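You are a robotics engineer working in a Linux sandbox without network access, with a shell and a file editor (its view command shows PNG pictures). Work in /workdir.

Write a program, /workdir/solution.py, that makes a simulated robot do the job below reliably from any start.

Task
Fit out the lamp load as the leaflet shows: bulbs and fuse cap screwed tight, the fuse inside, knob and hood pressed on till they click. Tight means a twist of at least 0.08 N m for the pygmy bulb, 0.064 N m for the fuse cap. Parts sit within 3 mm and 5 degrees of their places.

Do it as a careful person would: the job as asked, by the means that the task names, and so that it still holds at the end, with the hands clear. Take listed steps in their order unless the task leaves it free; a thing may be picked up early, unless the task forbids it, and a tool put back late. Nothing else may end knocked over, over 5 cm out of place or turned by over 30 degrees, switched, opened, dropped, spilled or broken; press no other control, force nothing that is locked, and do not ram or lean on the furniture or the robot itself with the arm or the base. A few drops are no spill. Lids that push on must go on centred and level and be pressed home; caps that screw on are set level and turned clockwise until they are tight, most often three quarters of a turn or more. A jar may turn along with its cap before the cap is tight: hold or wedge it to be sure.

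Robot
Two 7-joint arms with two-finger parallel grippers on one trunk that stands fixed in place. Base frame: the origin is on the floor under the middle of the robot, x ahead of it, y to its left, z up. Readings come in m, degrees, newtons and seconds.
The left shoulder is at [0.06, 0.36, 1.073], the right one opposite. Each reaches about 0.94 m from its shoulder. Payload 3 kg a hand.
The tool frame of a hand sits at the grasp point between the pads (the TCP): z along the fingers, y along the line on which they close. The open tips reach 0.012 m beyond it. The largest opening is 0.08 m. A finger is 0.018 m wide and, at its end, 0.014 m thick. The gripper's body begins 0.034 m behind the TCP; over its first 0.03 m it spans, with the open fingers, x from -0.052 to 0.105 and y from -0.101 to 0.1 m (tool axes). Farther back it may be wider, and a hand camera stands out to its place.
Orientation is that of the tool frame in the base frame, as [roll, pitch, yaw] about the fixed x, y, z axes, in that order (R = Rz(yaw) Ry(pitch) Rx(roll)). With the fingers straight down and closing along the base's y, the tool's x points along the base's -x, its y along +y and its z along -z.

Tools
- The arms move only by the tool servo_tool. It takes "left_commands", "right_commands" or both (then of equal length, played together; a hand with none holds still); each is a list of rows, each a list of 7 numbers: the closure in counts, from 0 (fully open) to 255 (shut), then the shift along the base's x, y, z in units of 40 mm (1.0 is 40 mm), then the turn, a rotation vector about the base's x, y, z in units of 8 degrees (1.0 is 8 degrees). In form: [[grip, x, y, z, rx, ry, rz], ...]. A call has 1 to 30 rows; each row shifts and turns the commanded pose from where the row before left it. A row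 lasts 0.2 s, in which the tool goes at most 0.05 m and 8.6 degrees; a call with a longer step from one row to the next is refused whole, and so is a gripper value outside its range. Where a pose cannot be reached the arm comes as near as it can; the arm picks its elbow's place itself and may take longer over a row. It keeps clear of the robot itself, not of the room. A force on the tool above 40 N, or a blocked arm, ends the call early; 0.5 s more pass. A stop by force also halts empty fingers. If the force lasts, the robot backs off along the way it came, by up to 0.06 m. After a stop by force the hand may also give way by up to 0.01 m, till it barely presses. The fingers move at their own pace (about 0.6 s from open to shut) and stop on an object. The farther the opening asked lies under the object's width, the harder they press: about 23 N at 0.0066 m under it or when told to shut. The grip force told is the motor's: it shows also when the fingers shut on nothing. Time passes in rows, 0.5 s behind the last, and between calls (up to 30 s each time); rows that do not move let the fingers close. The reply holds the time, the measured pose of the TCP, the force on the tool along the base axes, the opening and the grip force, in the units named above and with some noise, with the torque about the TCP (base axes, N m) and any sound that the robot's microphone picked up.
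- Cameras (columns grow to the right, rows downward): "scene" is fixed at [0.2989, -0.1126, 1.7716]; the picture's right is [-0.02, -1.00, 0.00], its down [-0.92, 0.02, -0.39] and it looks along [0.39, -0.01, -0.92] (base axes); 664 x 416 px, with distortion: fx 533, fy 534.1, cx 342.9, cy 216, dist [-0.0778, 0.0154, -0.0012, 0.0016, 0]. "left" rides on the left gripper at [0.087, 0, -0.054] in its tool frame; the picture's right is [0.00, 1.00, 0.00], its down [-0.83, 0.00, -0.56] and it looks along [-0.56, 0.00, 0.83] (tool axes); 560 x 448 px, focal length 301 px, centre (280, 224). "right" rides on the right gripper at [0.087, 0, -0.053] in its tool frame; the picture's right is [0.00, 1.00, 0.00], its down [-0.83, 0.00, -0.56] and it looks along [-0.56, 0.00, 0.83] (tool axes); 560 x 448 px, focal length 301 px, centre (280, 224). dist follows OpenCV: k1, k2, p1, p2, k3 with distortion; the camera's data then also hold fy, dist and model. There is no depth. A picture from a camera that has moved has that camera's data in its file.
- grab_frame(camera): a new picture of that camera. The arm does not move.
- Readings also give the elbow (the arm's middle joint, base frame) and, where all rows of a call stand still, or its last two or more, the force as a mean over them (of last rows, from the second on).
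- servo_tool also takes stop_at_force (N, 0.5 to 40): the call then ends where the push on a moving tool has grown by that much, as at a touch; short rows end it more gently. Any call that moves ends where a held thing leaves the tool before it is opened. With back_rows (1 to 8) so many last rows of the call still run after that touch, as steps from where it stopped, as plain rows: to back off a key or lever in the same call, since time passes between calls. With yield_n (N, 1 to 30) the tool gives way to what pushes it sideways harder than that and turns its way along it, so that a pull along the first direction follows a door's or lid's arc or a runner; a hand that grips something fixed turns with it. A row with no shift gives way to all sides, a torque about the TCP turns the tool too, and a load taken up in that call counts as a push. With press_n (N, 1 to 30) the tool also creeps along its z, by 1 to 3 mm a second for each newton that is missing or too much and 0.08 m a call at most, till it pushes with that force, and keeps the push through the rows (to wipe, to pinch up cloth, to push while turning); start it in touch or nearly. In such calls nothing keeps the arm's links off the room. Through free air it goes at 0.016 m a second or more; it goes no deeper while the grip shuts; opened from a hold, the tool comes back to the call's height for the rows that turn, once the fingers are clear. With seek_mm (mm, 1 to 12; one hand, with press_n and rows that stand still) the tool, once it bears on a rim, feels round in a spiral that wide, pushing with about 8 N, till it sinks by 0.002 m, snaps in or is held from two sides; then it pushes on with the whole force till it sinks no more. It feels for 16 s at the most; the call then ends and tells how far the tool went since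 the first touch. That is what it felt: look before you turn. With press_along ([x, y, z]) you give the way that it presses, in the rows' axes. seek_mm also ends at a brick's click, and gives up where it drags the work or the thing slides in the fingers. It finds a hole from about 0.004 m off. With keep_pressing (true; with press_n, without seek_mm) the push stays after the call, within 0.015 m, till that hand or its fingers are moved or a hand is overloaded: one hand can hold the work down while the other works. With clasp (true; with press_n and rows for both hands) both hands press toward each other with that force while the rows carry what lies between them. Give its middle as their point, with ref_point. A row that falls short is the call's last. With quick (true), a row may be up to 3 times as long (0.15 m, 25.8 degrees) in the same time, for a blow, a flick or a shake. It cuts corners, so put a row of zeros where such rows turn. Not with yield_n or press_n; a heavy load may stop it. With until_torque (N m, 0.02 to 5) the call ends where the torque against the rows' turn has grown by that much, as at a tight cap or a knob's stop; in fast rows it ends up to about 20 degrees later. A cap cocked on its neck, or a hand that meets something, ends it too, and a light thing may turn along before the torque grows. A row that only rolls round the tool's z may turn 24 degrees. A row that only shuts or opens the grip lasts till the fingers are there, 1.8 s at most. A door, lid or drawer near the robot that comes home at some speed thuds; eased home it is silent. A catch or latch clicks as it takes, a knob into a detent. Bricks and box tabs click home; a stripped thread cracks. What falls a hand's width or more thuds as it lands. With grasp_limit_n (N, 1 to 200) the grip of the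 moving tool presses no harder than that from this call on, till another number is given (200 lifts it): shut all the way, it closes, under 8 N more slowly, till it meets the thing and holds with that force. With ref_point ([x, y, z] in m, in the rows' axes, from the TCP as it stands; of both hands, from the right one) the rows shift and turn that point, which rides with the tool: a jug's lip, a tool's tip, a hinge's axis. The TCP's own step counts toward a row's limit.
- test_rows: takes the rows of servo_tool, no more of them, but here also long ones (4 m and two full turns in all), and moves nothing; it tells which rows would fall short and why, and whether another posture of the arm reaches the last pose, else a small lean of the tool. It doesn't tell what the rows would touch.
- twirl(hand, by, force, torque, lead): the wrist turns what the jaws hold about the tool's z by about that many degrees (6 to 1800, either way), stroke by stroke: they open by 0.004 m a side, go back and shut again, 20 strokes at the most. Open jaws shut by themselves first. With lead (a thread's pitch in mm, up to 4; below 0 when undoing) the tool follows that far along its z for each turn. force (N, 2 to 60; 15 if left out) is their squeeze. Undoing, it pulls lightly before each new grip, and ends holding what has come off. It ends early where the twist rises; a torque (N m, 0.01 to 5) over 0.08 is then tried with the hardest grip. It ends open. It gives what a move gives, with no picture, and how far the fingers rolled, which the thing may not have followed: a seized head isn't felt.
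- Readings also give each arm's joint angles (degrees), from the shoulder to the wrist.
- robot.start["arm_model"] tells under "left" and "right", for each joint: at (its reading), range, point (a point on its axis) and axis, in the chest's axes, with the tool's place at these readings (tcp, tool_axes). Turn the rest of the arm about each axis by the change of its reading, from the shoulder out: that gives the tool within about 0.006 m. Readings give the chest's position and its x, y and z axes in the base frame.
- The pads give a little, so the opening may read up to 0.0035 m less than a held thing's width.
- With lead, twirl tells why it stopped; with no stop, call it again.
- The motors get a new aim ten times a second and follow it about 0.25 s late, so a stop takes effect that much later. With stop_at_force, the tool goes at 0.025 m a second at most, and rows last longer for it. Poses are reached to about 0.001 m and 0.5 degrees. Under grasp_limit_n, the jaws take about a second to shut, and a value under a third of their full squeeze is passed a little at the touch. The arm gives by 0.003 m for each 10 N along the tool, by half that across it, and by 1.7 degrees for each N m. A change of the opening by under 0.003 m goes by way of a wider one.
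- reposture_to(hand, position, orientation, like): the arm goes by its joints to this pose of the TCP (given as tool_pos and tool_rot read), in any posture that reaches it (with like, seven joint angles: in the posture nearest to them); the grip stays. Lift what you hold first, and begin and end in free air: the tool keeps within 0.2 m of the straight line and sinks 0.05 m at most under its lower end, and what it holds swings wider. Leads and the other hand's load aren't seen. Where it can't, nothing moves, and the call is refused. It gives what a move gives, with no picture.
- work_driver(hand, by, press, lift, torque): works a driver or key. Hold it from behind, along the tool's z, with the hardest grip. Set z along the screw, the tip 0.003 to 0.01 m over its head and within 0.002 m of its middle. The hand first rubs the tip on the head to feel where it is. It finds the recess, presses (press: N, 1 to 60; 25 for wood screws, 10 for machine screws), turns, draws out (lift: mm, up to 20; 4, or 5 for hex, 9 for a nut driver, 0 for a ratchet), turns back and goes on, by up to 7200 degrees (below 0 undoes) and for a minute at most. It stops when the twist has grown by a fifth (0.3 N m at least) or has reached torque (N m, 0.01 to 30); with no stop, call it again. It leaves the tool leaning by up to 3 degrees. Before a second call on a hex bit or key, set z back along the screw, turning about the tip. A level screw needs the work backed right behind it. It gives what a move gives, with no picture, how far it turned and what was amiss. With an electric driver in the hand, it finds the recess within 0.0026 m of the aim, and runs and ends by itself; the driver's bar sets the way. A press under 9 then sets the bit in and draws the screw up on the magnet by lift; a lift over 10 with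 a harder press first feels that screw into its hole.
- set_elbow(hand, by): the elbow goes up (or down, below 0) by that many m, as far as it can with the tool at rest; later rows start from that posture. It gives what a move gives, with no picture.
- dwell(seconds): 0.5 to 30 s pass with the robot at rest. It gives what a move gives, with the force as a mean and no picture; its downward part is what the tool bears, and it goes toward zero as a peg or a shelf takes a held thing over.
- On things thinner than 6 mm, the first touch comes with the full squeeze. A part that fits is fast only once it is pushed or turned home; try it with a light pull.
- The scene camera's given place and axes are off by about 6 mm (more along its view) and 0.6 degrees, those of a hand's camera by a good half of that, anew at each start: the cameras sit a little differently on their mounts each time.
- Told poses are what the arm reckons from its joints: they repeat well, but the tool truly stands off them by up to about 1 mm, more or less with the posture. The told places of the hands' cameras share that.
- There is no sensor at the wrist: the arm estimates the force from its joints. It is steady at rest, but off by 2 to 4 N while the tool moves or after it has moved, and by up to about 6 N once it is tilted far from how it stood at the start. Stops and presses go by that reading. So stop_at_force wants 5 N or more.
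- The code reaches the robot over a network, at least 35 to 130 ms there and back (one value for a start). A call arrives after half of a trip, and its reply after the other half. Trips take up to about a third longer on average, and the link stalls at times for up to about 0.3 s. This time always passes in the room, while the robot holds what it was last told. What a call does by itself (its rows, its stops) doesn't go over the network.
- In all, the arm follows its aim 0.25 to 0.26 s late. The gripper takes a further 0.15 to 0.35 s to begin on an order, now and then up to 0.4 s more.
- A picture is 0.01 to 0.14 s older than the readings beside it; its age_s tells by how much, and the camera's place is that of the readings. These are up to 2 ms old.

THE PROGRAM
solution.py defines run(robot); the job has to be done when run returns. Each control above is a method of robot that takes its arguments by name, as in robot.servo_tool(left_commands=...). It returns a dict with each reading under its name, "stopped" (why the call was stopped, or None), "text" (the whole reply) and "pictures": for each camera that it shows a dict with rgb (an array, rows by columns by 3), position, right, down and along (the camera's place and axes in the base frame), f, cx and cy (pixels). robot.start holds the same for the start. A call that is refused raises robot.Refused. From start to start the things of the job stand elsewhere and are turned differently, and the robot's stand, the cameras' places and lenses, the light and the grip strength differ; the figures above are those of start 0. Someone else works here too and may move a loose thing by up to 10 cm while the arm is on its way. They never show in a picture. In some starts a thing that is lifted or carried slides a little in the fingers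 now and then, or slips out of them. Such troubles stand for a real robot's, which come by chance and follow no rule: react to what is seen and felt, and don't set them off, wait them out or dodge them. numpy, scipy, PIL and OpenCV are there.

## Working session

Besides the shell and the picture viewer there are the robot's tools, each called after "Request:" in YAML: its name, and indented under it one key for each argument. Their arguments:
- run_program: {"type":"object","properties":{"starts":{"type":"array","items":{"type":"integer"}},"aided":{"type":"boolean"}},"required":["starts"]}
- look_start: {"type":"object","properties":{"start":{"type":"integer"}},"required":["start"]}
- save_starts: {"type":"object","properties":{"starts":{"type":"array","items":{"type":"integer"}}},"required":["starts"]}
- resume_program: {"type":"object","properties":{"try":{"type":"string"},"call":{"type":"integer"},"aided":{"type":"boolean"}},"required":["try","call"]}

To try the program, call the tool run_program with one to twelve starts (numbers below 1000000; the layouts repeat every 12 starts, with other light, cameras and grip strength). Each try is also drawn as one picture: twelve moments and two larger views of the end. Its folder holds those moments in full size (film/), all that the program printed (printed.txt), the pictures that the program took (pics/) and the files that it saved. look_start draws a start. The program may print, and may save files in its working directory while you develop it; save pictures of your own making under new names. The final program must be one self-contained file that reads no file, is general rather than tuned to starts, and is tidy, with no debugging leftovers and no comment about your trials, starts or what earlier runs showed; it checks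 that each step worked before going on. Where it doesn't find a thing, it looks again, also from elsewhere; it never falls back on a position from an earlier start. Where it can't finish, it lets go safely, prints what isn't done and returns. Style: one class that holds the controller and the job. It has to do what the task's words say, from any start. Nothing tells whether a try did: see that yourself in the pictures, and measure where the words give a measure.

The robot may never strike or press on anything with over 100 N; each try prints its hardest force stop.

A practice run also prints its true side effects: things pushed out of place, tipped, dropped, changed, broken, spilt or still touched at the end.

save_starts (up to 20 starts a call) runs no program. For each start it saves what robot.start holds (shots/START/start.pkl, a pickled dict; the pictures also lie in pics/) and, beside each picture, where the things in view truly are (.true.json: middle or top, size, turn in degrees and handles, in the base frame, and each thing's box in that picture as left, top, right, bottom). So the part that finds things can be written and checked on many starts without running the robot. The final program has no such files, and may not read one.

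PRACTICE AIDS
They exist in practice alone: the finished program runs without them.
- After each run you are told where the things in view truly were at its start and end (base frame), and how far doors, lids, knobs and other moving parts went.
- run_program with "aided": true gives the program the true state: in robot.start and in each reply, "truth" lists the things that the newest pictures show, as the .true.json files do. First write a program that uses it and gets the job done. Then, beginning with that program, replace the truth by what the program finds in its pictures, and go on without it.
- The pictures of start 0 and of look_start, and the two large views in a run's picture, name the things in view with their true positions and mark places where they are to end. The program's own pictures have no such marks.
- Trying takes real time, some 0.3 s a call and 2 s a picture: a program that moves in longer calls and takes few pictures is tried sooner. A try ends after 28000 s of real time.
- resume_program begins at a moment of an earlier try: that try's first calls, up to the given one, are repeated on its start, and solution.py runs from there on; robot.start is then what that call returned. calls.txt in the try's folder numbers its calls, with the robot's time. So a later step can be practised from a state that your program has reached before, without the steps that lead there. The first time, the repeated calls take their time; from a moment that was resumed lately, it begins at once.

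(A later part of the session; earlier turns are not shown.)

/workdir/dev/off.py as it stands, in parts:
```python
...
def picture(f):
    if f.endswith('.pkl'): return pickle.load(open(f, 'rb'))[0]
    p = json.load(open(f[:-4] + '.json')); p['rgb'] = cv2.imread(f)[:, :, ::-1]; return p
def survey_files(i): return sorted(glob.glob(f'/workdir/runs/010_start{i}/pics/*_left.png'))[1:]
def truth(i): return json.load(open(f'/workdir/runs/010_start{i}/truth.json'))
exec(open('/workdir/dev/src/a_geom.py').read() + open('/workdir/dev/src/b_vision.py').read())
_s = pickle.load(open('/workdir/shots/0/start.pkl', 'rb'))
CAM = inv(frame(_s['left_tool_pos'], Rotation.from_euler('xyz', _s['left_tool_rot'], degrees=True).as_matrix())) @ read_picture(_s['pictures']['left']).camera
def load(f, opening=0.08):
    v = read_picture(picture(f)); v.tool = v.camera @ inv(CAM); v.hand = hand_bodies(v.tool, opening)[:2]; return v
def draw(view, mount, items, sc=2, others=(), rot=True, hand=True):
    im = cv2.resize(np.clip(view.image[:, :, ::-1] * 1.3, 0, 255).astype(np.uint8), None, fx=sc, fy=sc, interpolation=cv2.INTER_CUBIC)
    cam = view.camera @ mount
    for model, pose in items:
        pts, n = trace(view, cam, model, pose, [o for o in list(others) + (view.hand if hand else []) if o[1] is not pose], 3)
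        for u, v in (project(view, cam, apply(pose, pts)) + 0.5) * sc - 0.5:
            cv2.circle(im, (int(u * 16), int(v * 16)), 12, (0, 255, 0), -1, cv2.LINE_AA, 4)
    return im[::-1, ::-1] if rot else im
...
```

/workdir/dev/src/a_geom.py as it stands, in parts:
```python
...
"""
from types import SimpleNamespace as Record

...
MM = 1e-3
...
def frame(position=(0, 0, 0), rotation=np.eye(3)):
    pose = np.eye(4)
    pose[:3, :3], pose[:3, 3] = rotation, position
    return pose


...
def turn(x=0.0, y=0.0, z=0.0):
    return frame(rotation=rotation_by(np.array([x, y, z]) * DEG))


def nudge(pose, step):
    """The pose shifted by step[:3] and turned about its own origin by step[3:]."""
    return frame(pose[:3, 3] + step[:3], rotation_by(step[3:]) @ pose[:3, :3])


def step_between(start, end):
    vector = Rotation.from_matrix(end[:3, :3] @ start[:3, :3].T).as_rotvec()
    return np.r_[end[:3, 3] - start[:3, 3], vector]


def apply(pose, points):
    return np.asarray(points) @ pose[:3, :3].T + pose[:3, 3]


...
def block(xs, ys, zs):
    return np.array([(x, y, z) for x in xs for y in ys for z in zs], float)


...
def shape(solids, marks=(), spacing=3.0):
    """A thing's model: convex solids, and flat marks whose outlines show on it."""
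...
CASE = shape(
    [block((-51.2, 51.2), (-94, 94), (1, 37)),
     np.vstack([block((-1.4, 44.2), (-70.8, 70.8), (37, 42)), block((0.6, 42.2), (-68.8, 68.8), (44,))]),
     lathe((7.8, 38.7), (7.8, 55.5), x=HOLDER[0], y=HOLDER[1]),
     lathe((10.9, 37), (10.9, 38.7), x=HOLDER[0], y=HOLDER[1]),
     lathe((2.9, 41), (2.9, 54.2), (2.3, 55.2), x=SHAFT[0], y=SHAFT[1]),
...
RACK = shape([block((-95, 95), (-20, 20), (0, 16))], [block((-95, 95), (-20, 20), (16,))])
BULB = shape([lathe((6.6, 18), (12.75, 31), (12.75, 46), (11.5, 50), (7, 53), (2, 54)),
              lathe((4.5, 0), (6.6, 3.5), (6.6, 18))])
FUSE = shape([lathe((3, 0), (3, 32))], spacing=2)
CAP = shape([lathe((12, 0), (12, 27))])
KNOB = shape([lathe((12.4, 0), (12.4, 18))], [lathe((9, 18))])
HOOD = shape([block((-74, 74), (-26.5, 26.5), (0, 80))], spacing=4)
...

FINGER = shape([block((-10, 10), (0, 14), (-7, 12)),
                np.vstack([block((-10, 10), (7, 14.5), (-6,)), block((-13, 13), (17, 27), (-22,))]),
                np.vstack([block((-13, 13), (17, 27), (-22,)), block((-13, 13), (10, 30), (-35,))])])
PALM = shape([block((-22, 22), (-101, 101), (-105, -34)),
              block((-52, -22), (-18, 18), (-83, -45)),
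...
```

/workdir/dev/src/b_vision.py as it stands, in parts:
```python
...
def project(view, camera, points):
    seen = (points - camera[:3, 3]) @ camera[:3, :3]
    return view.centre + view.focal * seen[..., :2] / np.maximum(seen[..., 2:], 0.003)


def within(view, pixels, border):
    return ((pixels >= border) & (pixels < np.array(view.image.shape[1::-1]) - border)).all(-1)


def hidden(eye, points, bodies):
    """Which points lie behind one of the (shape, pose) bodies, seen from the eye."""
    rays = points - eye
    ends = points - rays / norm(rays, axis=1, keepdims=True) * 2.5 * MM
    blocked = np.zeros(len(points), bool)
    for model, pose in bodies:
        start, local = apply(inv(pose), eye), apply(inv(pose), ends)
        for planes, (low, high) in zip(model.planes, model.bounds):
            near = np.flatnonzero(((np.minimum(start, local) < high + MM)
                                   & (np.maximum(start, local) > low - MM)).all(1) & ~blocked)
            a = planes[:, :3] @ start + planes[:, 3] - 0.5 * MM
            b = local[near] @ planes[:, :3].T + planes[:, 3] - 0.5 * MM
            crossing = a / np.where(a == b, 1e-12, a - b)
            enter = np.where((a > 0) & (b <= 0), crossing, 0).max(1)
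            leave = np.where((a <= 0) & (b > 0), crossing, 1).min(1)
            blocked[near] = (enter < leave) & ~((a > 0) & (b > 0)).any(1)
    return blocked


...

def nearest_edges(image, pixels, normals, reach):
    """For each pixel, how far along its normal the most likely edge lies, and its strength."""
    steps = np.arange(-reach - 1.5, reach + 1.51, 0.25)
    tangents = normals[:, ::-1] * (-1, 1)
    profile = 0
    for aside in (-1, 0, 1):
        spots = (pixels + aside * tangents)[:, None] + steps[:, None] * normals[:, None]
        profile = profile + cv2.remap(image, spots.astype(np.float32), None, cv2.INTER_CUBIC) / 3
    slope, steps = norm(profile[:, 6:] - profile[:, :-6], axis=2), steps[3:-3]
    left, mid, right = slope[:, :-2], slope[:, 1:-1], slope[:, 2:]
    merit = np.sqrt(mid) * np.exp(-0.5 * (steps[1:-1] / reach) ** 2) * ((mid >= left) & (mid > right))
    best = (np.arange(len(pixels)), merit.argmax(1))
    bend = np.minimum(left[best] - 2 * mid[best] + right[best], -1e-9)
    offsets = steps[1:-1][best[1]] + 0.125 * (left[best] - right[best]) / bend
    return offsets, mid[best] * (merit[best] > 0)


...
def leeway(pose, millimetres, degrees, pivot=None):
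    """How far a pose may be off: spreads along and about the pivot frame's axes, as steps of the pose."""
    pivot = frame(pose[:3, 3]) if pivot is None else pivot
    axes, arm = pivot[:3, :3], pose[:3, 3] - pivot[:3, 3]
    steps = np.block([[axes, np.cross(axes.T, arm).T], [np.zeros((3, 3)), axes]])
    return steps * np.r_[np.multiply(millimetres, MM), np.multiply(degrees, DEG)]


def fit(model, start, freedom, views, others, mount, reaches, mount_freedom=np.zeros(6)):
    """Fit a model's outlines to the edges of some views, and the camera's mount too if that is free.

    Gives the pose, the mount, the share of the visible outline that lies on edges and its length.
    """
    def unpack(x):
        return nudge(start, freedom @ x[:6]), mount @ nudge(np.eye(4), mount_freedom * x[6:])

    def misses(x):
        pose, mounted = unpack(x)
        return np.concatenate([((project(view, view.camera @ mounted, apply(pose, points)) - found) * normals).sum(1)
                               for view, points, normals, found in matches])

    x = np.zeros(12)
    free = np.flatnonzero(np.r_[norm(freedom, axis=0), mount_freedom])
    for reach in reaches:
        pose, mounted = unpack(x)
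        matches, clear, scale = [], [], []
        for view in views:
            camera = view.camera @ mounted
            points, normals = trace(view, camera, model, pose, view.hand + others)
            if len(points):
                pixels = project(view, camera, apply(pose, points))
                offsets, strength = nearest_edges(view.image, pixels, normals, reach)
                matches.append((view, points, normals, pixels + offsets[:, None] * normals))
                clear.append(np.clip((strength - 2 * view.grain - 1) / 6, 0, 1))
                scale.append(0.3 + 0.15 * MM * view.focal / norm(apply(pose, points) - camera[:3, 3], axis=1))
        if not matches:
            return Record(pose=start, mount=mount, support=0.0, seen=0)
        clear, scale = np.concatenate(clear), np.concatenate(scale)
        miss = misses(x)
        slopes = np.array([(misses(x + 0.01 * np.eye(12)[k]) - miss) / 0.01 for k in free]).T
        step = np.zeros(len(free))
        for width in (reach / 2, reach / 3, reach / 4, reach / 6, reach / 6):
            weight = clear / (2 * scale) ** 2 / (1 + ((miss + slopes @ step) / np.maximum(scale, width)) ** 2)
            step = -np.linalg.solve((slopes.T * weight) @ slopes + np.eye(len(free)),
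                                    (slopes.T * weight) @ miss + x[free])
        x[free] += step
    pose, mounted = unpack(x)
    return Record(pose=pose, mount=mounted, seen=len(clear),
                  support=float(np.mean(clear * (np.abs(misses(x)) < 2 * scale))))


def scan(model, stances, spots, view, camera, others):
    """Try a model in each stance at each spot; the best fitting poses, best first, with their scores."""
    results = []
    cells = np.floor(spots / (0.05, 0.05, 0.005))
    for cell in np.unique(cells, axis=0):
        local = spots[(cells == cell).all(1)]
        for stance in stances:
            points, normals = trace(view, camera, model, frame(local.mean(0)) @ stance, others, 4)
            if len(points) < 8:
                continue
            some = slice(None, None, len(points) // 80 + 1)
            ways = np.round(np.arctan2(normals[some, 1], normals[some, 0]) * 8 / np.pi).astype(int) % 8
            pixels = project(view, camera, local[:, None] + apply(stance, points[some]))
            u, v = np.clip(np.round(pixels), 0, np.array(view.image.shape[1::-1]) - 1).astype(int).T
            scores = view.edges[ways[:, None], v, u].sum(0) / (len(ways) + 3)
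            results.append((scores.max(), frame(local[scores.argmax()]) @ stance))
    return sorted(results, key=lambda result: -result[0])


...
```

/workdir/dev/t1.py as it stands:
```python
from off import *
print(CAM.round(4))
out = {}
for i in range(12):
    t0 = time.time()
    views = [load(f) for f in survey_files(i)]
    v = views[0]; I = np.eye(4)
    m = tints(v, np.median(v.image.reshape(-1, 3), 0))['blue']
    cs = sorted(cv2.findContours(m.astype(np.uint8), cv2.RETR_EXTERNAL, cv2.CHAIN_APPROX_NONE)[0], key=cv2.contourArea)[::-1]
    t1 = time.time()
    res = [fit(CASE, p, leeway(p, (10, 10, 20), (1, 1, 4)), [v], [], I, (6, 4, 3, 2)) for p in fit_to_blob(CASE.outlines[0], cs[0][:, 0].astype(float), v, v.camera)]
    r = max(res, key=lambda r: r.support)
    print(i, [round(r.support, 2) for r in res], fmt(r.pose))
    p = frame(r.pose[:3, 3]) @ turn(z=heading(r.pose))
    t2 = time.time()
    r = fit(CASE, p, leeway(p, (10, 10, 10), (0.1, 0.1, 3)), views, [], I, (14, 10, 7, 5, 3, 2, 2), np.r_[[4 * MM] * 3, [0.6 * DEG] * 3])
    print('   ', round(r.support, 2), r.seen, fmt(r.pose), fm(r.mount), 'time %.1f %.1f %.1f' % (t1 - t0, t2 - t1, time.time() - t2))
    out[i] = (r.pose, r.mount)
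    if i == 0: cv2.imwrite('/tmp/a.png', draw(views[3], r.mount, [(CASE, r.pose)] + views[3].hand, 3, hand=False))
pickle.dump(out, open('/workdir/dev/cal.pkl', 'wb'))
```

View /tmp/a.png

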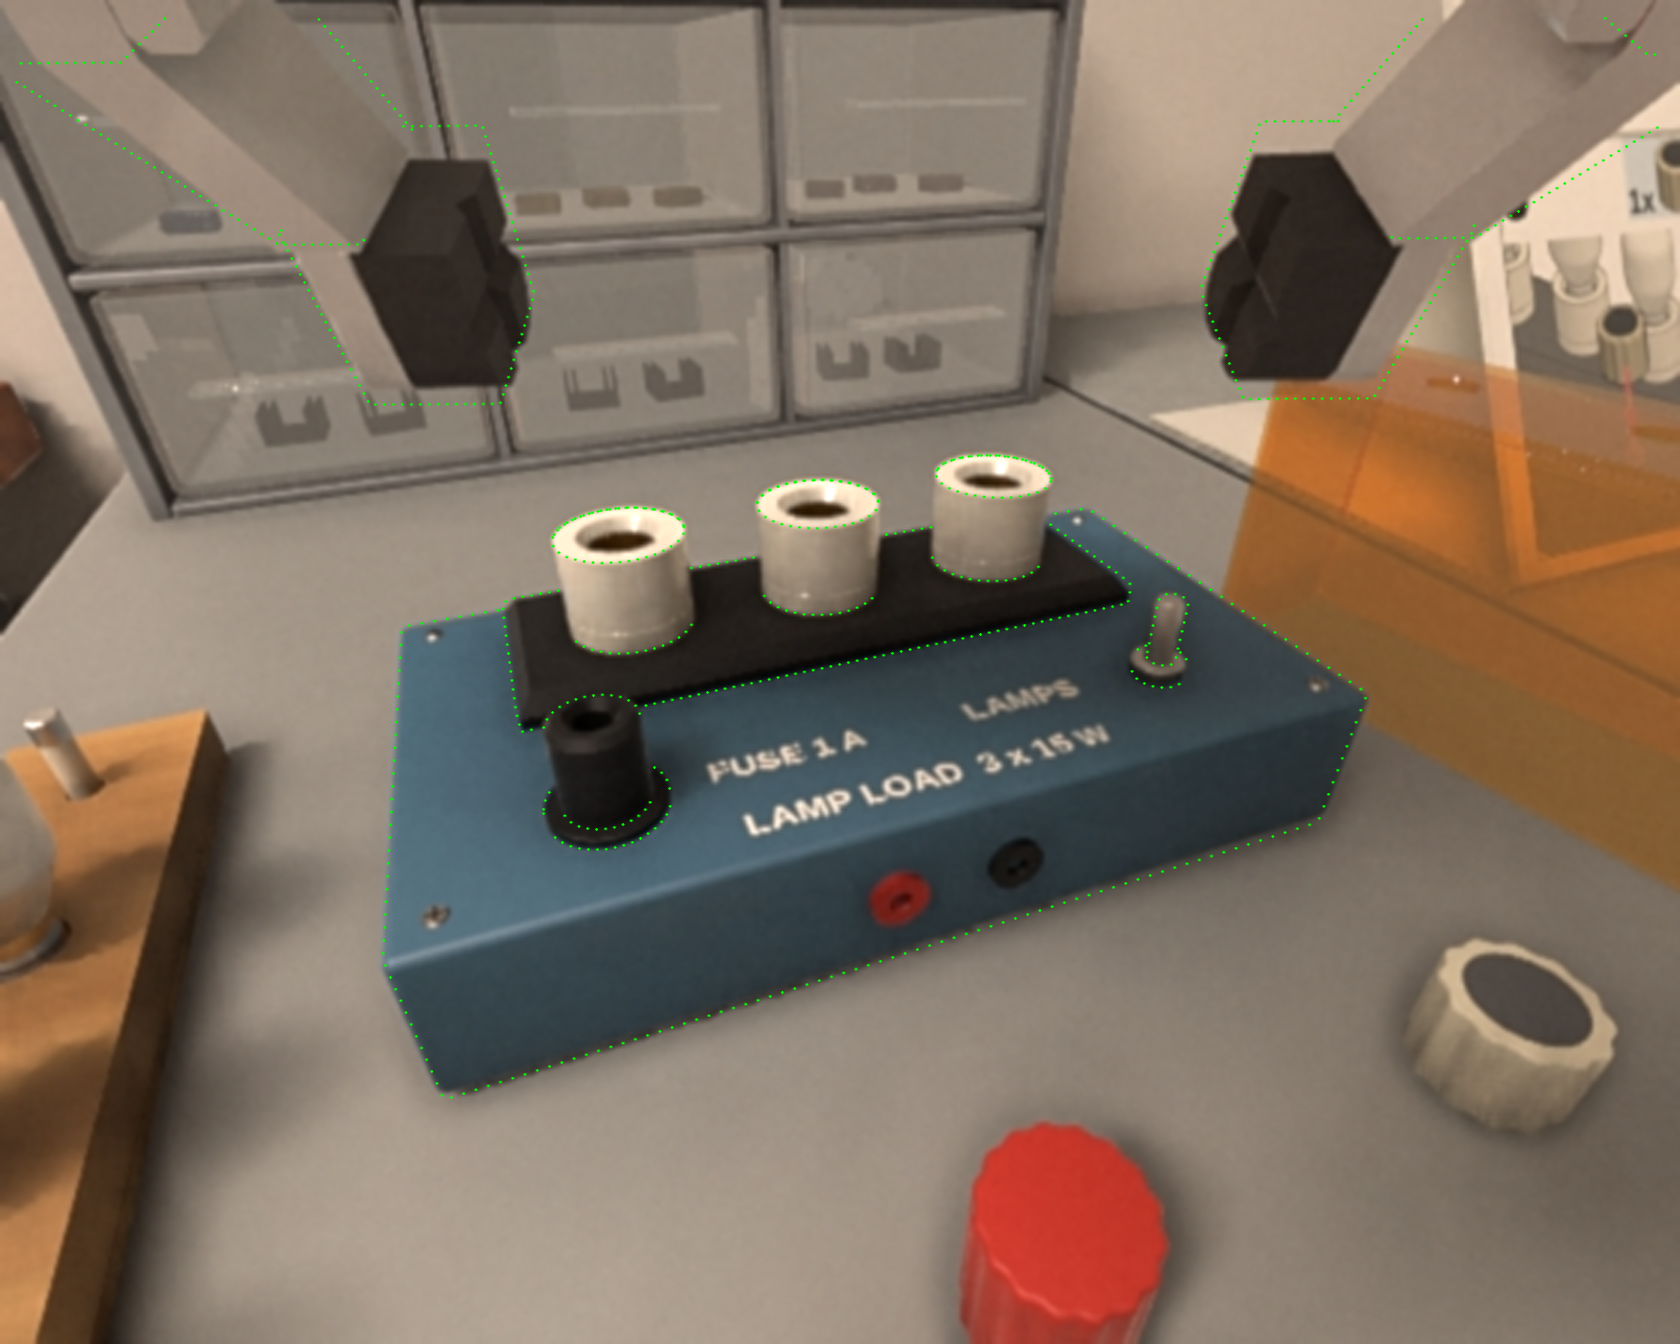

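```bash
cd /workdir; python3 - <<'E'
import cv2,numpy as np,sys
sys.path.insert(0,'dev')
from off import *
ims=[]
for i in (10,6):
    fs=survey_files(i)
    im=np.median([cv2.imread(f) for f in fs],0)
    im=(255*(im/255)**0.55).astype(np.uint8)
    ims.append(np.hstack([cv2.resize(im[310:420,x0:x0+130][::-1,::-1],None,fx=7,fy=7,interpolation=cv2.INTER_CUBIC) for x0 in (360,70)]))
cv2.imwrite('/tmp/a.png',np.vstack(ims))
E
```

```text
(no output)
```

View /tmp/a.png

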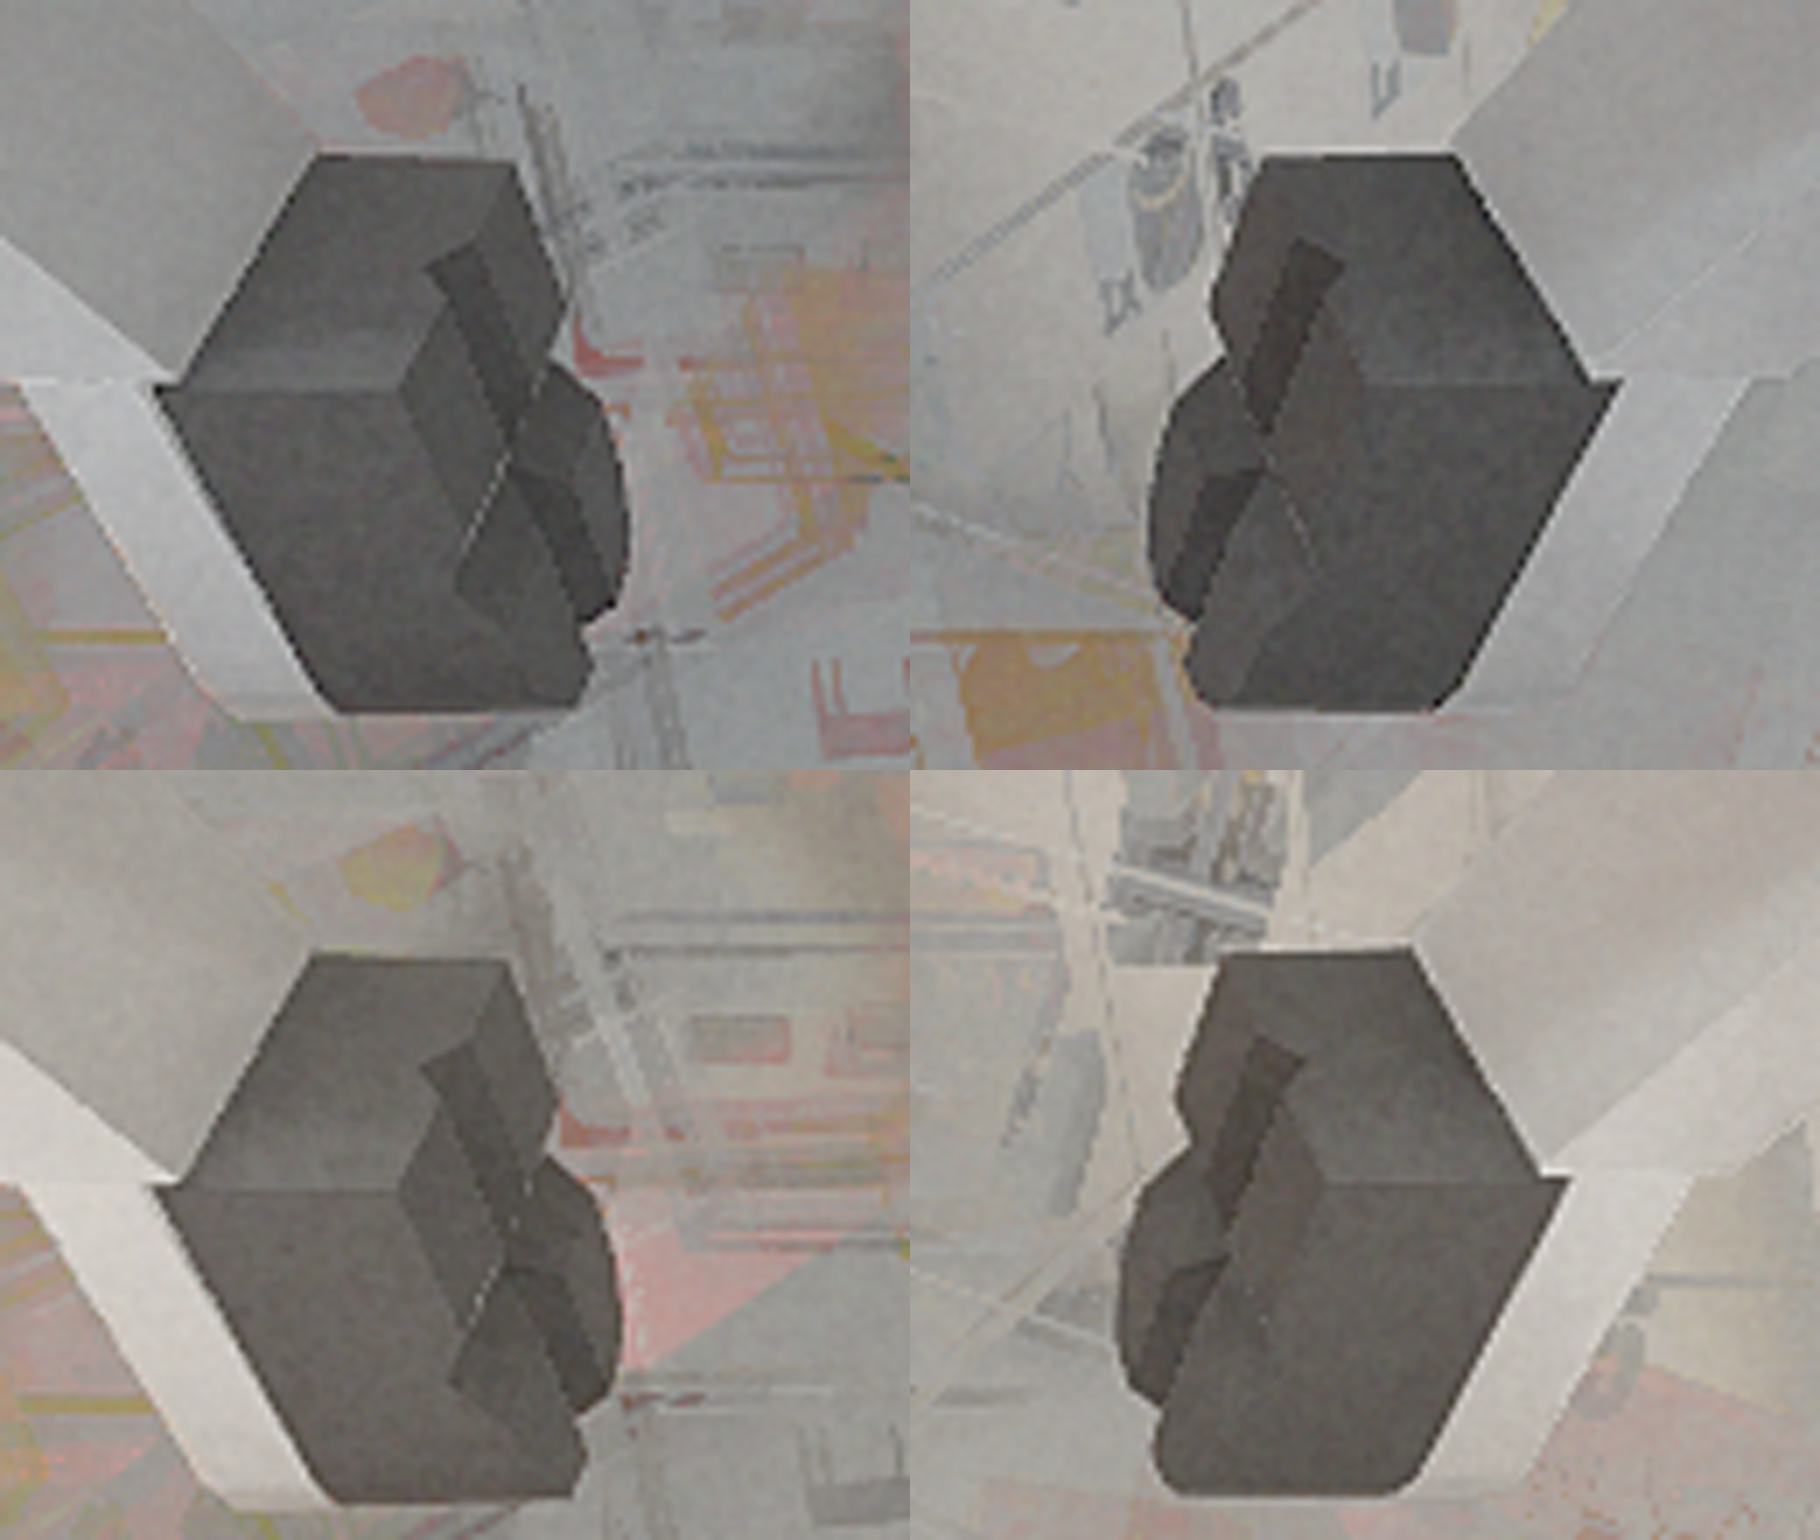

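```bash
cd /workdir/dev/src; python3 - <<'E'
s=open('b_vision.py').read()
a=s.index('def hidden'); b=s.index('def nearest_edges')
s=s[:a]+'''def hidden(eye, points, model, pose, owners=-1):
    """Which points a thing hides from the eye; no solid hides the points that it owns."""
    start, points = apply(inv(pose), eye), apply(inv(pose), points)
    ends = points - (points - start) / norm(points - start, axis=1, keepdims=True) * 2.5 * MM
    blocked = np.zeros(len(points), bool)
    for index, (planes, (low, high)) in enumerate(zip(model.planes, model.bounds)):
        near = ((np.minimum(start, ends) < high + MM) & (np.maximum(start, ends) > low - MM)).all(1)
        near &= ~blocked & (owners != index)
        if near.any():
            a = planes[:, :3] @ start + planes[:, 3] - 0.5 * MM
            b = ends[near] @ planes[:, :3].T + planes[:, 3] - 0.5 * MM
            crossing = a / np.where(a == b, 1e-12, a - b)
            enter = np.where((a > 0) & (b <= 0), crossing, 0).max(1)
            leave = np.where((a <= 0) & (b > 0), crossing, 1).min(1)
            blocked[near] = (enter < leave) & ~((a > 0) & (b > 0)).any(1)
    return blocked


def trace(view, camera, model, pose, others=(), spacing=3.0):
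    """Visible points on a thing's outlines, in its own frame, with their normals in the picture."""
    points, normals, owners = [], [], []
    for index, piece in enumerate(model.outlines):
        pixels = project(view, camera, apply(pose, piece))
        depth = np.maximum(apply(inv(camera) @ pose, piece)[:, 2], 0.003)
        a = cv2.convexHull(pixels.astype(np.float32), returnPoints=False).ravel()
        b = np.roll(a, -1)
        side = pixels[b] - pixels[a]
        length = norm(side, axis=1) + 1e-9
        run = np.r_[0, np.cumsum(length)]
        gap = max(spacing, run[-1] / 200)
        along = np.arange(gap / 2, run[-1], gap)
        k = np.searchsorted(run, along) - 1
        share = (along - run[k]) / length[k]
        share = share * depth[a[k]] / (share * depth[a[k]] + (1 - share) * depth[b[k]])
        points.append(piece[a[k]] + share[:, None] * (piece[b[k]] - piece[a[k]]))
        normals.append(np.c_[side[k, 1], -side[k, 0]] / length[k, None])
        owners.append(np.full(len(k), index))
    points, normals, owners = np.vstack(points), np.vstack(normals), np.concatenate(owners)
    placed = apply(pose, points)
    keep = within(view, project(view, camera, placed), 6)
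    keep[keep] = ~hidden(camera[:3, 3], placed[keep], model, pose, owners[keep])
    for other in others:
        keep[keep] = ~hidden(camera[:3, 3], placed[keep], *other)
    return points[keep], normals[keep]


'''+s[b:]
open('b_vision.py','w').write(s)
E
cd ..; python3 t1.py | grep -v '^[0-9]' | cut -c1-110; cat > t2.py <<'E'
from off import *
cal = pickle.load(open('cal.pkl', 'rb'))
V = {i: [load(f) for f in survey_files(i)] for i in range(12)}
def segs(q):
    a, y1, y2, z0, z1, xc, y0 = q
    return [[(xc-a, y0+1.5, z0), (xc-a, y2-1.5, z0)], [(xc-a, y0, z0+1.5), (xc-a, y0, z0+7)], [(xc-a+2, y2, z0), (xc+a-3, y2, z0)], [(xc+a, y1, z0+2), (xc+a, y1, z1-3)], [(xc+a, y0+1.5, z1), (xc+a, y1-2, z1)]]
def pts(q):
    s = np.array(segs(q)); t = np.linspace(0, 1, 6)[:, None, None]
    P = (s[:, 0] * (1 - t) + s[:, 1] * t); D = np.broadcast_to(s[:, 1] - s[:, 0], P.shape)
    P = P.reshape(-1, 3); D = D.reshape(-1, 3)
    return np.vstack([P, P * (1, -1, 1)]) * MM, np.vstack([D, D * (1, -1, 1)]) * MM
q = np.array([8.8, 50, 49.5, -6, 11.5, 0, 40]); dm = np.zeros((12, 3))
for reach in (6, 5, 4, 3, 2, 2):
    obs = []
    for i in range(12):
        cam = CAM @ cal[i][1] @ frame(dm[i] * MM)
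        P, D = pts(q)
        for v in V[i]:
            p = project(v, cam, P); d = project(v, cam, P + 0.01 * D) - p; n = d[:, ::-1] * (1, -1); n /= norm(n, axis=1, keepdims=True)
            off, g = nearest_edges(v.image, p, n, reach)
            obs.append((i, v, n, p + off[:, None] * n, g > 10))
    def res(x, only=False):
        qq = np.r_[x[:5], 0, 40]; d = x[5:].reshape(12, 3); P, _ = pts(qq)
        r = [(((project(v, CAM @ cal[i][1] @ frame(d[i] * MM), P) - t) * n).sum(1) * ok) for i, v, n, t, ok in obs]
        if only: return np.array(r)
        return np.concatenate(r + [d.ravel() * 0.1])
    s = least_squares(res, np.r_[q[:5], dm.ravel()], loss='soft_l1', f_scale=0.4, max_nfev=8)
    q[:5] = s.x[:5]; dm = s.x[5:].reshape(12, 3)
    r = res(s.x, True)
    print(q.round(2), dm.mean(0).round(2), dm.std(0).round(2), np.median(np.abs(r)).round(3))
print(dm.round(2)); print(np.median(r, 0).reshape(2, 6, 5).round(2))
E
python3 t2.py
```

```text
[[ 1.500e-03 -8.272e-01 -5.619e-01  8.620e-02]
 [ 1.000e+00  1.900e-03 -1.000e-04  3.000e-04]
 [ 1.100e-03 -5.619e-01  8.272e-01 -5.300e-02]
 [ 0.000e+00  0.000e+00  0.000e+00  1.000e+00]]
    0.93 2727 (795.4 60.2 739.6) yaw 0.16 tilt 0.02 [ 3.66 -2.73 -0.72][-0.13 -0.14  0.5 ] time 0.3 0.1 0.3
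    0.89 2732 (795.0 59.9 740.9) yaw 0.26 tilt 0.09 [ 1.92 -0.14 -1.61][-0.56  0.68  0.26] time 0.3 0.1 0.3
    0.92 2762 (795.8 60.6 738.5) yaw -0.01 tilt 0.06 [ 0.64 -1.39  3.14][-0.29  0.1  -0.15] time 0.3 0.1 0.3
    0.93 2720 (796.1 60.8 740.3) yaw 0.10 tilt 0.09 [-0.58  1.93 -3.36][-0.09 -0.31  0.11] time 0.3 0.1 0.3
    0.93 2762 (795.7 61.1 740.6) yaw 0.12 tilt 0.04 [-2.72 -1.9   1.97][0.04 0.24 0.07] time 0.3 0.1 0.3
    0.91 2808 (795.2 59.8 739.0) yaw -0.24 tilt 0.10 [ 0.21 -0.52  7.8 ][-0.05 -0.23  0.42] time 0.3 0.1 0.3
    0.92 2763 (794.6 60.6 739.9) yaw -0.11 tilt 0.17 [-1.17  1.08  0.33][ 0.21 -0.31  0.4 ] time 0.3 0.1 0.3
    0.9 2743 (795.3 58.9 739.0) yaw -0.18 tilt 0.09 [ 1.14 -1.07  0.45][ 0.16 -0.26  0.06] time 0.3 0.1 0.3
    0.91 2753 (795.0 60.4 738.5) yaw -0.05 tilt 0.06 [-1.85  0.75  1.06][-0.14  0.01 -0.52] time 0.3 0.1 0.3
    0.9 2715 (795.1 59.8 737.6) yaw -0.09 tilt 0.06 [-0.3  -3.36 -1.71][ 0.06 -0.18 -0.47] time 0.3 0.1 0.3
    0.92 2770 (795.0 59.9 740.7) yaw 0.05 tilt 0.06 [-1.21  0.22  2.34][-0.07  0.06  0.08] time 0.3 0.1 0.3
    0.92 2752 (794.8 59.2 738.4) yaw -0.03 tilt 0.08 [-2.38 -3.26  3.13][0.03 0.33 0.22] time 0.3 0.1 0.3
[ 8.74 49.36 48.49 -5.39 11.01  0.   40.  ] [-0.16 -0.11 -0.08] [0.3  0.26 0.13] 0.256
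[ 8.58 49.56 48.31 -4.6  10.83  0.   40.  ] [-0.16 -0.21 -0.22] [0.3  0.58 0.64] 0.208
[ 7.96 50.34 48.33 -4.46 11.89  0.   40.  ] [-0.16 -0.75 -0.5 ] [0.3  0.57 0.7 ] 0.197
[ 7.98 50.31 48.33 -4.46 11.84  0.   40.  ] [-0.16 -0.72 -0.49] [0.3  0.57 0.71] 0.193
[ 7.98 50.3  48.32 -4.46 11.83  0.   40.  ] [-0.16 -0.71 -0.48] [0.3  0.57 0.71] 0.191
[ 7.98 50.3  48.32 -4.46 11.84  0.   40.  ] [-0.16 -0.72 -0.48] [0.3  0.57 0.71] 0.19
[[-0.02 -0.71 -0.42]
 [ 0.59 -1.01 -0.11]
 [-0.31 -0.52 -0.95]
 [-0.24 -1.1  -0.27]
 [ 0.18 -0.73 -0.3 ]
 [-0.22 -0.38 -0.77]
 [-0.28 -1.78  0.9 ]
 [-0.2  -0.44 -1.26]
 [-0.53 -0.27 -0.61]
 [-0.58  0.23 -1.43]
 [-0.23 -1.69  0.72]
 [-0.04 -0.18 -1.25]]
[[[-0.36 -0.1   0.12  0.06  0.25]
  [-0.28 -0.12  0.07  0.1   0.13]
  [-0.05 -0.09  0.05  0.06 -0.13]
  [ 0.01 -0.11 -0.05  0.03 -0.15]
  [ 0.07 -0.08 -0.03 -0.12 -0.18]
  [ 0.15  0.92 -0.1  -0.16 -0.23]]

 [[ 0.1   0.    0.09 -0.08 -0.18]
  [ 0.05  0.04  0.09 -0.09 -0.12]
  [-0.02  0.1   0.03 -0.   -0.09]
  [-0.08  0.11 -0.01  0.02 -0.08]
  [-0.18  0.15 -0.09  0.03 -0.02]
  [-0.25 -1.01 -0.17  0.11  0.01]]]
```

```bash
cd /workdir/dev/src; python3 - <<'E'
s=open('a_geom.py').read()
s=s.replace('''FINGER = shape([block((-10, 10), (0, 14), (-7, 12)),
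                np.vstack([block((-10, 10), (7, 14.5), (-6,)), block((-13, 13), (17, 27), (-22,))]),
                np.vstack([block((-13, 13), (17, 27), (-22,)), block((-13, 13), (10, 30), (-35,))])])
''','''FINGER = shape([block((-9, 9), (0, 14), (-5, 12)),
                np.vstack([block((-9, 9), (8, 14.5), (-5,)), block((-11, 11), (19, 27), (-22,))]),
                np.vstack([block((-11, 11), (19, 27), (-22,)), block((-11, 11), (12, 30), (-35,))])])
PAD_EDGES = np.array([[(-8, 41.5, -4.5), (-8, 46.8, -4.5)], [(-8, 40, -3), (-8, 40, 1)],
                      [(-6, 48.3, -4.5), (5, 48.3, -4.5)], [(8, 50.3, -2.5), (8, 50.3, 8.8)],
                      [(8, 41.5, 11.8), (8, 48.3, 11.8)]]) * MM
OPEN_PADS = Record(outlines=[*PAD_EDGES, *PAD_EDGES * (1, -1, 1)], planes=[], bounds=[])
''')
open('a_geom.py','w').write(s)
s=open('b_vision.py').read()
a=s.index('def fit(');b=s.index('def scan')
s=s[:a]+'''def fit(model, start, freedom, views, others, mount, reaches, mount_freedom=np.zeros(6)):
    """Fit a model's outlines to the edges of some views; if the camera's mount is free, the open pads too.

    Gives the pose, the mount, the share of the visible outline that lies on edges, and its length.
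    """
    def unpack(x):
        return nudge(start, freedom @ x[:6]), mount @ nudge(np.eye(4), mount_freedom * x[6:])

    def misses(x):
        pose, mounted = unpack(x)
        return np.concatenate([
            ((project(view, view.camera @ mounted, apply(pose if moves else view.tool, points)) - found) * normals).sum(1)
            for view, moves, points, normals, found in matches])

    x = np.zeros(12)
    free = np.flatnonzero(np.r_[norm(freedom, axis=0), mount_freedom])
    for reach in reaches:
        pose, mounted = unpack(x)
        matches, clear, scale = [], [], []
        for view, moves in product(views, (True, False) if mount_freedom.any() else (True,)):
            camera = view.camera @ mounted
            body = (model, pose, view.fingers + others) if moves else (OPEN_PADS, view.tool)
            points, normals = trace(view, camera, *body)
            if len(points):
                placed = apply(body[1], points)
                pixels = project(view, camera, placed)
                offsets, strength = nearest_edges(view.image, pixels, normals, reach)
                matches.append((view, moves, points, normals, pixels + offsets[:, None] * normals))
                clear.append(np.clip((strength - 2 * view.grain - 1) / 6, 0, 1))
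                scale.append(0.3 + 0.15 * MM * view.focal / norm(placed - camera[:3, 3], axis=1))
        if not matches:
            return Record(pose=start, mount=mount, support=0.0, seen=0)
        clear, scale = np.concatenate(clear), np.concatenate(scale)
        miss = misses(x)
        slopes = np.array([(misses(x + 0.01 * np.eye(12)[k]) - miss) / 0.01 for k in free]).T
        step = np.zeros(len(free))
        for width in (reach / 2, reach / 3, reach / 4, reach / 6, reach / 6):
            weight = clear / (2 * scale) ** 2 / (1 + ((miss + slopes @ step) / np.maximum(scale, width)) ** 2)
            step = -np.linalg.solve((slopes.T * weight) @ slopes + np.eye(len(free)),
                                    (slopes.T * weight) @ miss + x[free])
        x[free] += step
    pose, mounted = unpack(x)
    return Record(pose=pose, mount=mounted, seen=len(clear),
                  support=float(np.mean(clear * (np.abs(misses(x)) < 2 * scale))))


'''+s[b:]
open('b_vision.py','w').write(s)
s=open('a_geom.py').read()
s=s.replace("from types import","from itertools import product\nfrom types import")
open('a_geom.py','w').write(s)
E
cd ..; sed -i 's/v.hand = /v.fingers = v.hand = /' off.py; sed -i 's/(14, 10, 7, 5, 3, 2, 2)/(20, 14, 10, 7, 5, 3, 2, 2)/' t1.py; python3 t1.py | grep -v '^[0-9]' | cut -c1-110
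```

```text
[[ 1.500e-03 -8.272e-01 -5.619e-01  8.620e-02]
 [ 1.000e+00  1.900e-03 -1.000e-04  3.000e-04]
 [ 1.100e-03 -5.619e-01  8.272e-01 -5.300e-02]
 [ 0.000e+00  0.000e+00  0.000e+00  1.000e+00]]
    0.92 3463 (795.5 60.3 739.2) yaw 0.10 tilt 0.12 [ 3.59 -3.61 -0.97][-0.28 -0.11  0.51] time 0.3 0.1 0.5
    0.9 3457 (795.2 60.0 740.3) yaw 0.28 tilt 0.11 [ 2.55 -1.51 -1.52][-0.79  0.6   0.14] time 0.3 0.1 0.5
    0.9 3523 (795.9 60.8 738.6) yaw 0.02 tilt 0.10 [ 0.04 -2.08  2.41][-0.46  0.24 -0.16] time 0.3 0.1 0.5
    0.93 3424 (796.2 60.9 739.5) yaw 0.15 tilt 0.08 [-1.04  0.64 -3.37][-0.26 -0.21  0.07] time 0.3 0.1 0.5
    0.93 3522 (795.8 61.2 740.2) yaw 0.23 tilt 0.13 [-2.74 -2.79  1.82][-0.11  0.28 -0.08] time 0.3 0.1 0.5
    0.92 3620 (795.3 60.0 739.1) yaw -0.14 tilt 0.08 [-0.3  -1.03  7.16][-0.17 -0.1   0.34] time 0.3 0.1 0.5
    0.93 3525 (794.5 60.6 738.2) yaw -0.05 tilt 0.07 [-1.64 -0.97  1.41][ 0.01 -0.21  0.37] time 0.3 0.1 0.5
    0.9 3480 (795.4 59.2 739.3) yaw -0.08 tilt 0.07 [ 0.57 -1.72 -0.57][-0.02 -0.11 -0.02] time 0.3 0.1 0.5
    0.91 3507 (795.0 60.5 738.5) yaw -0.03 tilt 0.04 [-2.62  0.48  0.55][-0.2   0.16 -0.47] time 0.3 0.1 0.5
    0.9 3443 (795.1 60.0 738.4) yaw -0.03 tilt 0.05 [-1.22 -3.09 -3.02][ 0.01  0.01 -0.46] time 0.3 0.1 0.5
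    0.94 3538 (794.9 59.9 739.1) yaw 0.08 tilt 0.03 [-1.58 -1.69  3.26][-0.25  0.14  0.07] time 0.3 0.1 0.5
    0.91 3511 (794.9 59.4 738.8) yaw 0.02 tilt 0.06 [-2.66 -3.55  2.06][-0.09  0.41  0.14] time 0.3 0.1 0.5
```

```bash
cd /workdir/dev/src; python3 - <<'E'
s=open('a_geom.py').read()
a=s.index('PAD_EDGES =');b=s.index('OPEN_PADS')
s=s[:a]+'''PAD_EDGES = np.array([[(-9, 41.5, -4.5), (-9, 46.8, -4.5)], [(-9, 40, -3), (-9, 40, 1)],
                      [(-7, 48.3, -4.5), (4, 48.3, -4.5)], [(7, 50.3, -2.5), (7, 50.3, 8.8)],
                      [(7, 41.5, 11.8), (7, 48.3, 11.8)]]) * MM
'''+s[b:]
open('a_geom.py','w').write(s)
E
cd ..; python3 t1.py | grep -v '^[0-9]' | tail -12| cut -c1-90
cat > t3.py <<'E'
from off import *
cal = pickle.load(open('cal.pkl', 'rb'))
# shape refinement against the pictures: residual by height on the outline
def tr(i, name): return [t for t in truth(i) if t['name'] == name]
ims = []
for i in range(12):
    V = [load(f) for f in survey_files(i)]; case, mount = cal[i]; z = case[2, 3]
    T = {}
    t = tr(i, 'bulb rack')[0]; T['rack'] = (RACK, frame((*t['centre'][:2], z)) @ turn(z=t['yaw'] + 90))
    t = tr(i, 'amber hood')[0]; T['hood'] = (HOOD, frame((*t['centre'][:2], z)) @ turn(z=t['yaw']))
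    for k, t in enumerate(tr(i, 'pygmy bulb')): T['b%d' % k] = (BULB, frame((*t['centre'][:2], z + 0.004)))
    for k, n, m, h in (('fuse', 'slim fuse', FUSE, 0.004), ('cap', 'fuse cap', CAP, 0), ('knob', 'cream knob', KNOB, 0)):
        T[k] = (m, frame((*tr(i, n)[0]['centre'][:2], z + h)))
    line = ''
    F = {}
    for k, (m, p) in T.items():
        oth = [(CASE, case)] + [v for kk, v in T.items() if kk != k and kk != 'hood']
        r = fit(m, p, leeway(p, (2, 2, 2), (0.01, 0.01, 1)), V, oth, mount, (3, 2, 2))
        d = step_between(p, r.pose); F[k] = (m, r.pose)
        line += '%s %.2f[%.1f %.1f %.1f] ' % (k, r.support, *(d[:3] * 1e3))
    print(i, line)
    if i in (0, 10):
        al = [(CASE, case)] + list(F.values())
        ims.append(np.hstack([draw(V[k], mount, al, 2, [a for a in al if a[0] is not HOOD]) for k in (1, 4)]))
cv2.imwrite('/tmp/a.png', np.vstack(ims))
E
python3 t3.py
```

```text
    0.94 3463 (795.4 60.2 739.6) yaw 0.10 tilt 0.01 [ 3.72 -2.56 -0.65][-0.1  -0.16  0.56]
    0.9 3460 (795.2 60.0 740.6) yaw 0.29 tilt 0.10 [ 2.68 -0.43 -1.18][-0.61  0.55  0.18] 
    0.93 3534 (795.7 60.7 738.9) yaw -0.02 tilt 0.09 [ 0.22 -0.99  2.71][-0.26  0.18 -0.1 
    0.95 3425 (796.0 60.8 740.0) yaw 0.11 tilt 0.11 [-0.89  1.69 -3.07][-0.09 -0.27  0.13]
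    0.94 3528 (795.7 61.2 740.6) yaw 0.22 tilt 0.02 [-2.59 -1.78  2.14][ 0.05  0.23 -0.02]
    0.93 3629 (795.2 59.8 739.4) yaw -0.18 tilt 0.13 [-0.11  0.04  7.5 ][ 0.02 -0.17  0.4 
    0.93 3529 (794.4 60.5 738.6) yaw -0.09 tilt 0.17 [-1.48  0.09  1.71][ 0.19 -0.27  0.43
    0.91 3485 (795.3 59.0 739.6) yaw -0.15 tilt 0.07 [ 0.8  -0.61 -0.25][ 0.19 -0.19  0.06
    0.93 3498 (794.8 60.4 738.9) yaw -0.09 tilt 0.13 [-2.44  1.54  0.87][-0.01  0.09 -0.41
    0.91 3437 (794.9 59.8 738.8) yaw -0.08 tilt 0.10 [-1.04 -2.04 -2.71][ 0.19 -0.05 -0.4 
    0.96 3542 (794.8 59.8 739.5) yaw 0.06 tilt 0.11 [-1.45 -0.67  3.58][-0.09  0.09  0.12]
    0.93 3517 (794.8 59.3 739.2) yaw -0.01 tilt 0.07 [-2.49 -2.5   2.39][0.09 0.35 0.2 ] t
0 rack 0.93[0.4 0.5 -0.4] hood 0.95[0.7 0.4 -0.0] b0 0.94[0.3 0.5 -0.7] b1 0.89[-0.1 0.3 -0.0] b2 0.91[-0.1 0.3 0.2] fuse 0.78[-0.1 -0.5 -0.7] cap 0.85[0.8 -0.3 -1.2] knob 0.81[0.3 0.5 0.1] 
1 rack 0.89[-0.7 0.1 -0.1] hood 0.85[1.1 -0.8 -0.2] b0 0.95[-0.9 -0.3 -0.8] b1 0.88[-1.0 -0.5 0.1] b2 0.82[-1.4 -0.6 -0.1] fuse 0.80[-0.5 0.6 -1.8] cap 0.67[-0.5 -0.5 -1.5] knob 0.75[0.7 -0.3 -0.2] 
2 rack 0.92[0.9 0.5 -0.2] hood 0.91[0.5 -0.2 -0.6] b0 0.95[-0.4 0.1 0.7] b1 0.95[0.1 0.8 0.7] b2 0.87[0.4 0.7 0.4] fuse 0.75[-0.1 1.0 -0.0] cap 0.84[0.1 0.5 -1.1] knob 0.88[0.6 0.1 -0.4] 
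3 rack 0.90[0.3 0.2 0.4] hood 0.92[1.5 0.1 -0.6] b0 0.96[-0.0 0.4 1.1] b1 0.86[0.2 0.4 0.2] b2 0.84[0.2 0.9 0.1] fuse 0.74[-0.6 0.3 -2.1] cap 0.83[1.5 0.7 -1.3] knob 0.84[1.3 0.3 -0.4] 
4 rack 0.99[-0.5 1.1 -0.2] hood 0.92[1.1 1.4 0.0] b0 0.96[-0.2 1.5 -0.6] b1 0.94[-0.0 1.2 -0.7] b2 0.91[-0.6 1.0 0.1] fuse 0.87[-0.3 0.9 -0.4] cap 0.79[-0.0 0.3 -0.6] knob 0.79[1.4 1.2 -0.2] 
5 rack 0.92[0.3 -0.8 0.2] hood 0.92[-0.7 -1.0 -0.8] b0 0.92[-0.1 0.1 0.8] b1 0.93[-0.0 -0.9 0.5] b2 0.76[-0.6 -1.5 1.1] fuse 0.77[0.5 -0.8 -1.0] cap 0.83[-0.3 -0.3 -1.2] knob 0.82[-0.1 -0.1 -0.2] 
6 rack 0.93[-0.6 0.8 0.4] hood 0.84[-0.5 0.7 -0.7] b0 0.95[-0.7 0.5 0.9] b1 0.93[-0.8 0.6 0.7] b2 0.91[-0.9 0.4 0.6] fuse 0.64[-0.9 0.3 -0.1] cap 0.79[-0.5 0.5 -0.5] knob 0.78[-0.4 0.7 0.2] 
7 rack 0.97[0.3 -1.3 -0.1] hood 0.87[0.1 -1.6 -0.5] b0 0.91[0.2 -0.7 0.5] b1 0.91[-0.1 -1.3 0.0] b2 0.85[0.3 -1.3 0.0] fuse 0.81[0.0 -0.9 -0.4] cap 0.75[-0.6 -1.5 -1.5] knob 0.81[-0.3 -1.6 -0.2] 
8 rack 0.92[0.4 -0.0 0.1] hood 0.91[-0.4 -0.0 -0.7] b0 0.87[-0.2 0.6 -1.0] b1 0.90[-0.4 0.4 -0.6] b2 0.91[0.3 0.3 -0.5] fuse 0.80[0.4 0.4 -0.5] cap 0.78[-0.2 -0.3 -1.2] knob 0.83[-0.6 -0.1 -0.1] 
9 rack 0.87[-0.3 -0.3 0.0] hood 0.77[-0.4 -0.7 -0.8] b0 0.89[-0.6 0.2 0.4] b1 0.84[-0.6 0.5 0.6] b2 0.84[-0.7 0.1 0.7] fuse 0.55[-0.4 -0.3 -0.5] cap 0.69[-0.2 -0.6 -1.2] knob 0.81[-0.1 -0.3 -0.1] 
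10 rack 0.89[-0.6 -0.8 0.1] hood 0.89[-0.3 -0.3 -0.2] b0 0.97[-0.2 -0.1 -0.6] b1 0.91[-1.0 -0.5 0.6] b2 0.87[-1.2 -0.8 0.4] fuse 0.77[-0.1 -0.1 -1.1] cap 0.69[-0.2 -0.8 -1.4] knob 0.80[0.2 -0.7 -0.4] 
11 rack 0.89[-0.6 -1.1 -0.2] hood 0.82[0.2 -1.3 -0.3] b0 0.92[-0.6 -0.4 -0.4] b1 0.89[-0.8 -0.6 0.0] b2 0.85[-0.8 -0.7 -0.2] fuse 0.75[-0.5 -0.5 -1.2] cap 0.84[-0.6 -0.9 -1.3] knob 0.84[-0.4 -1.0 -0.1] 
```

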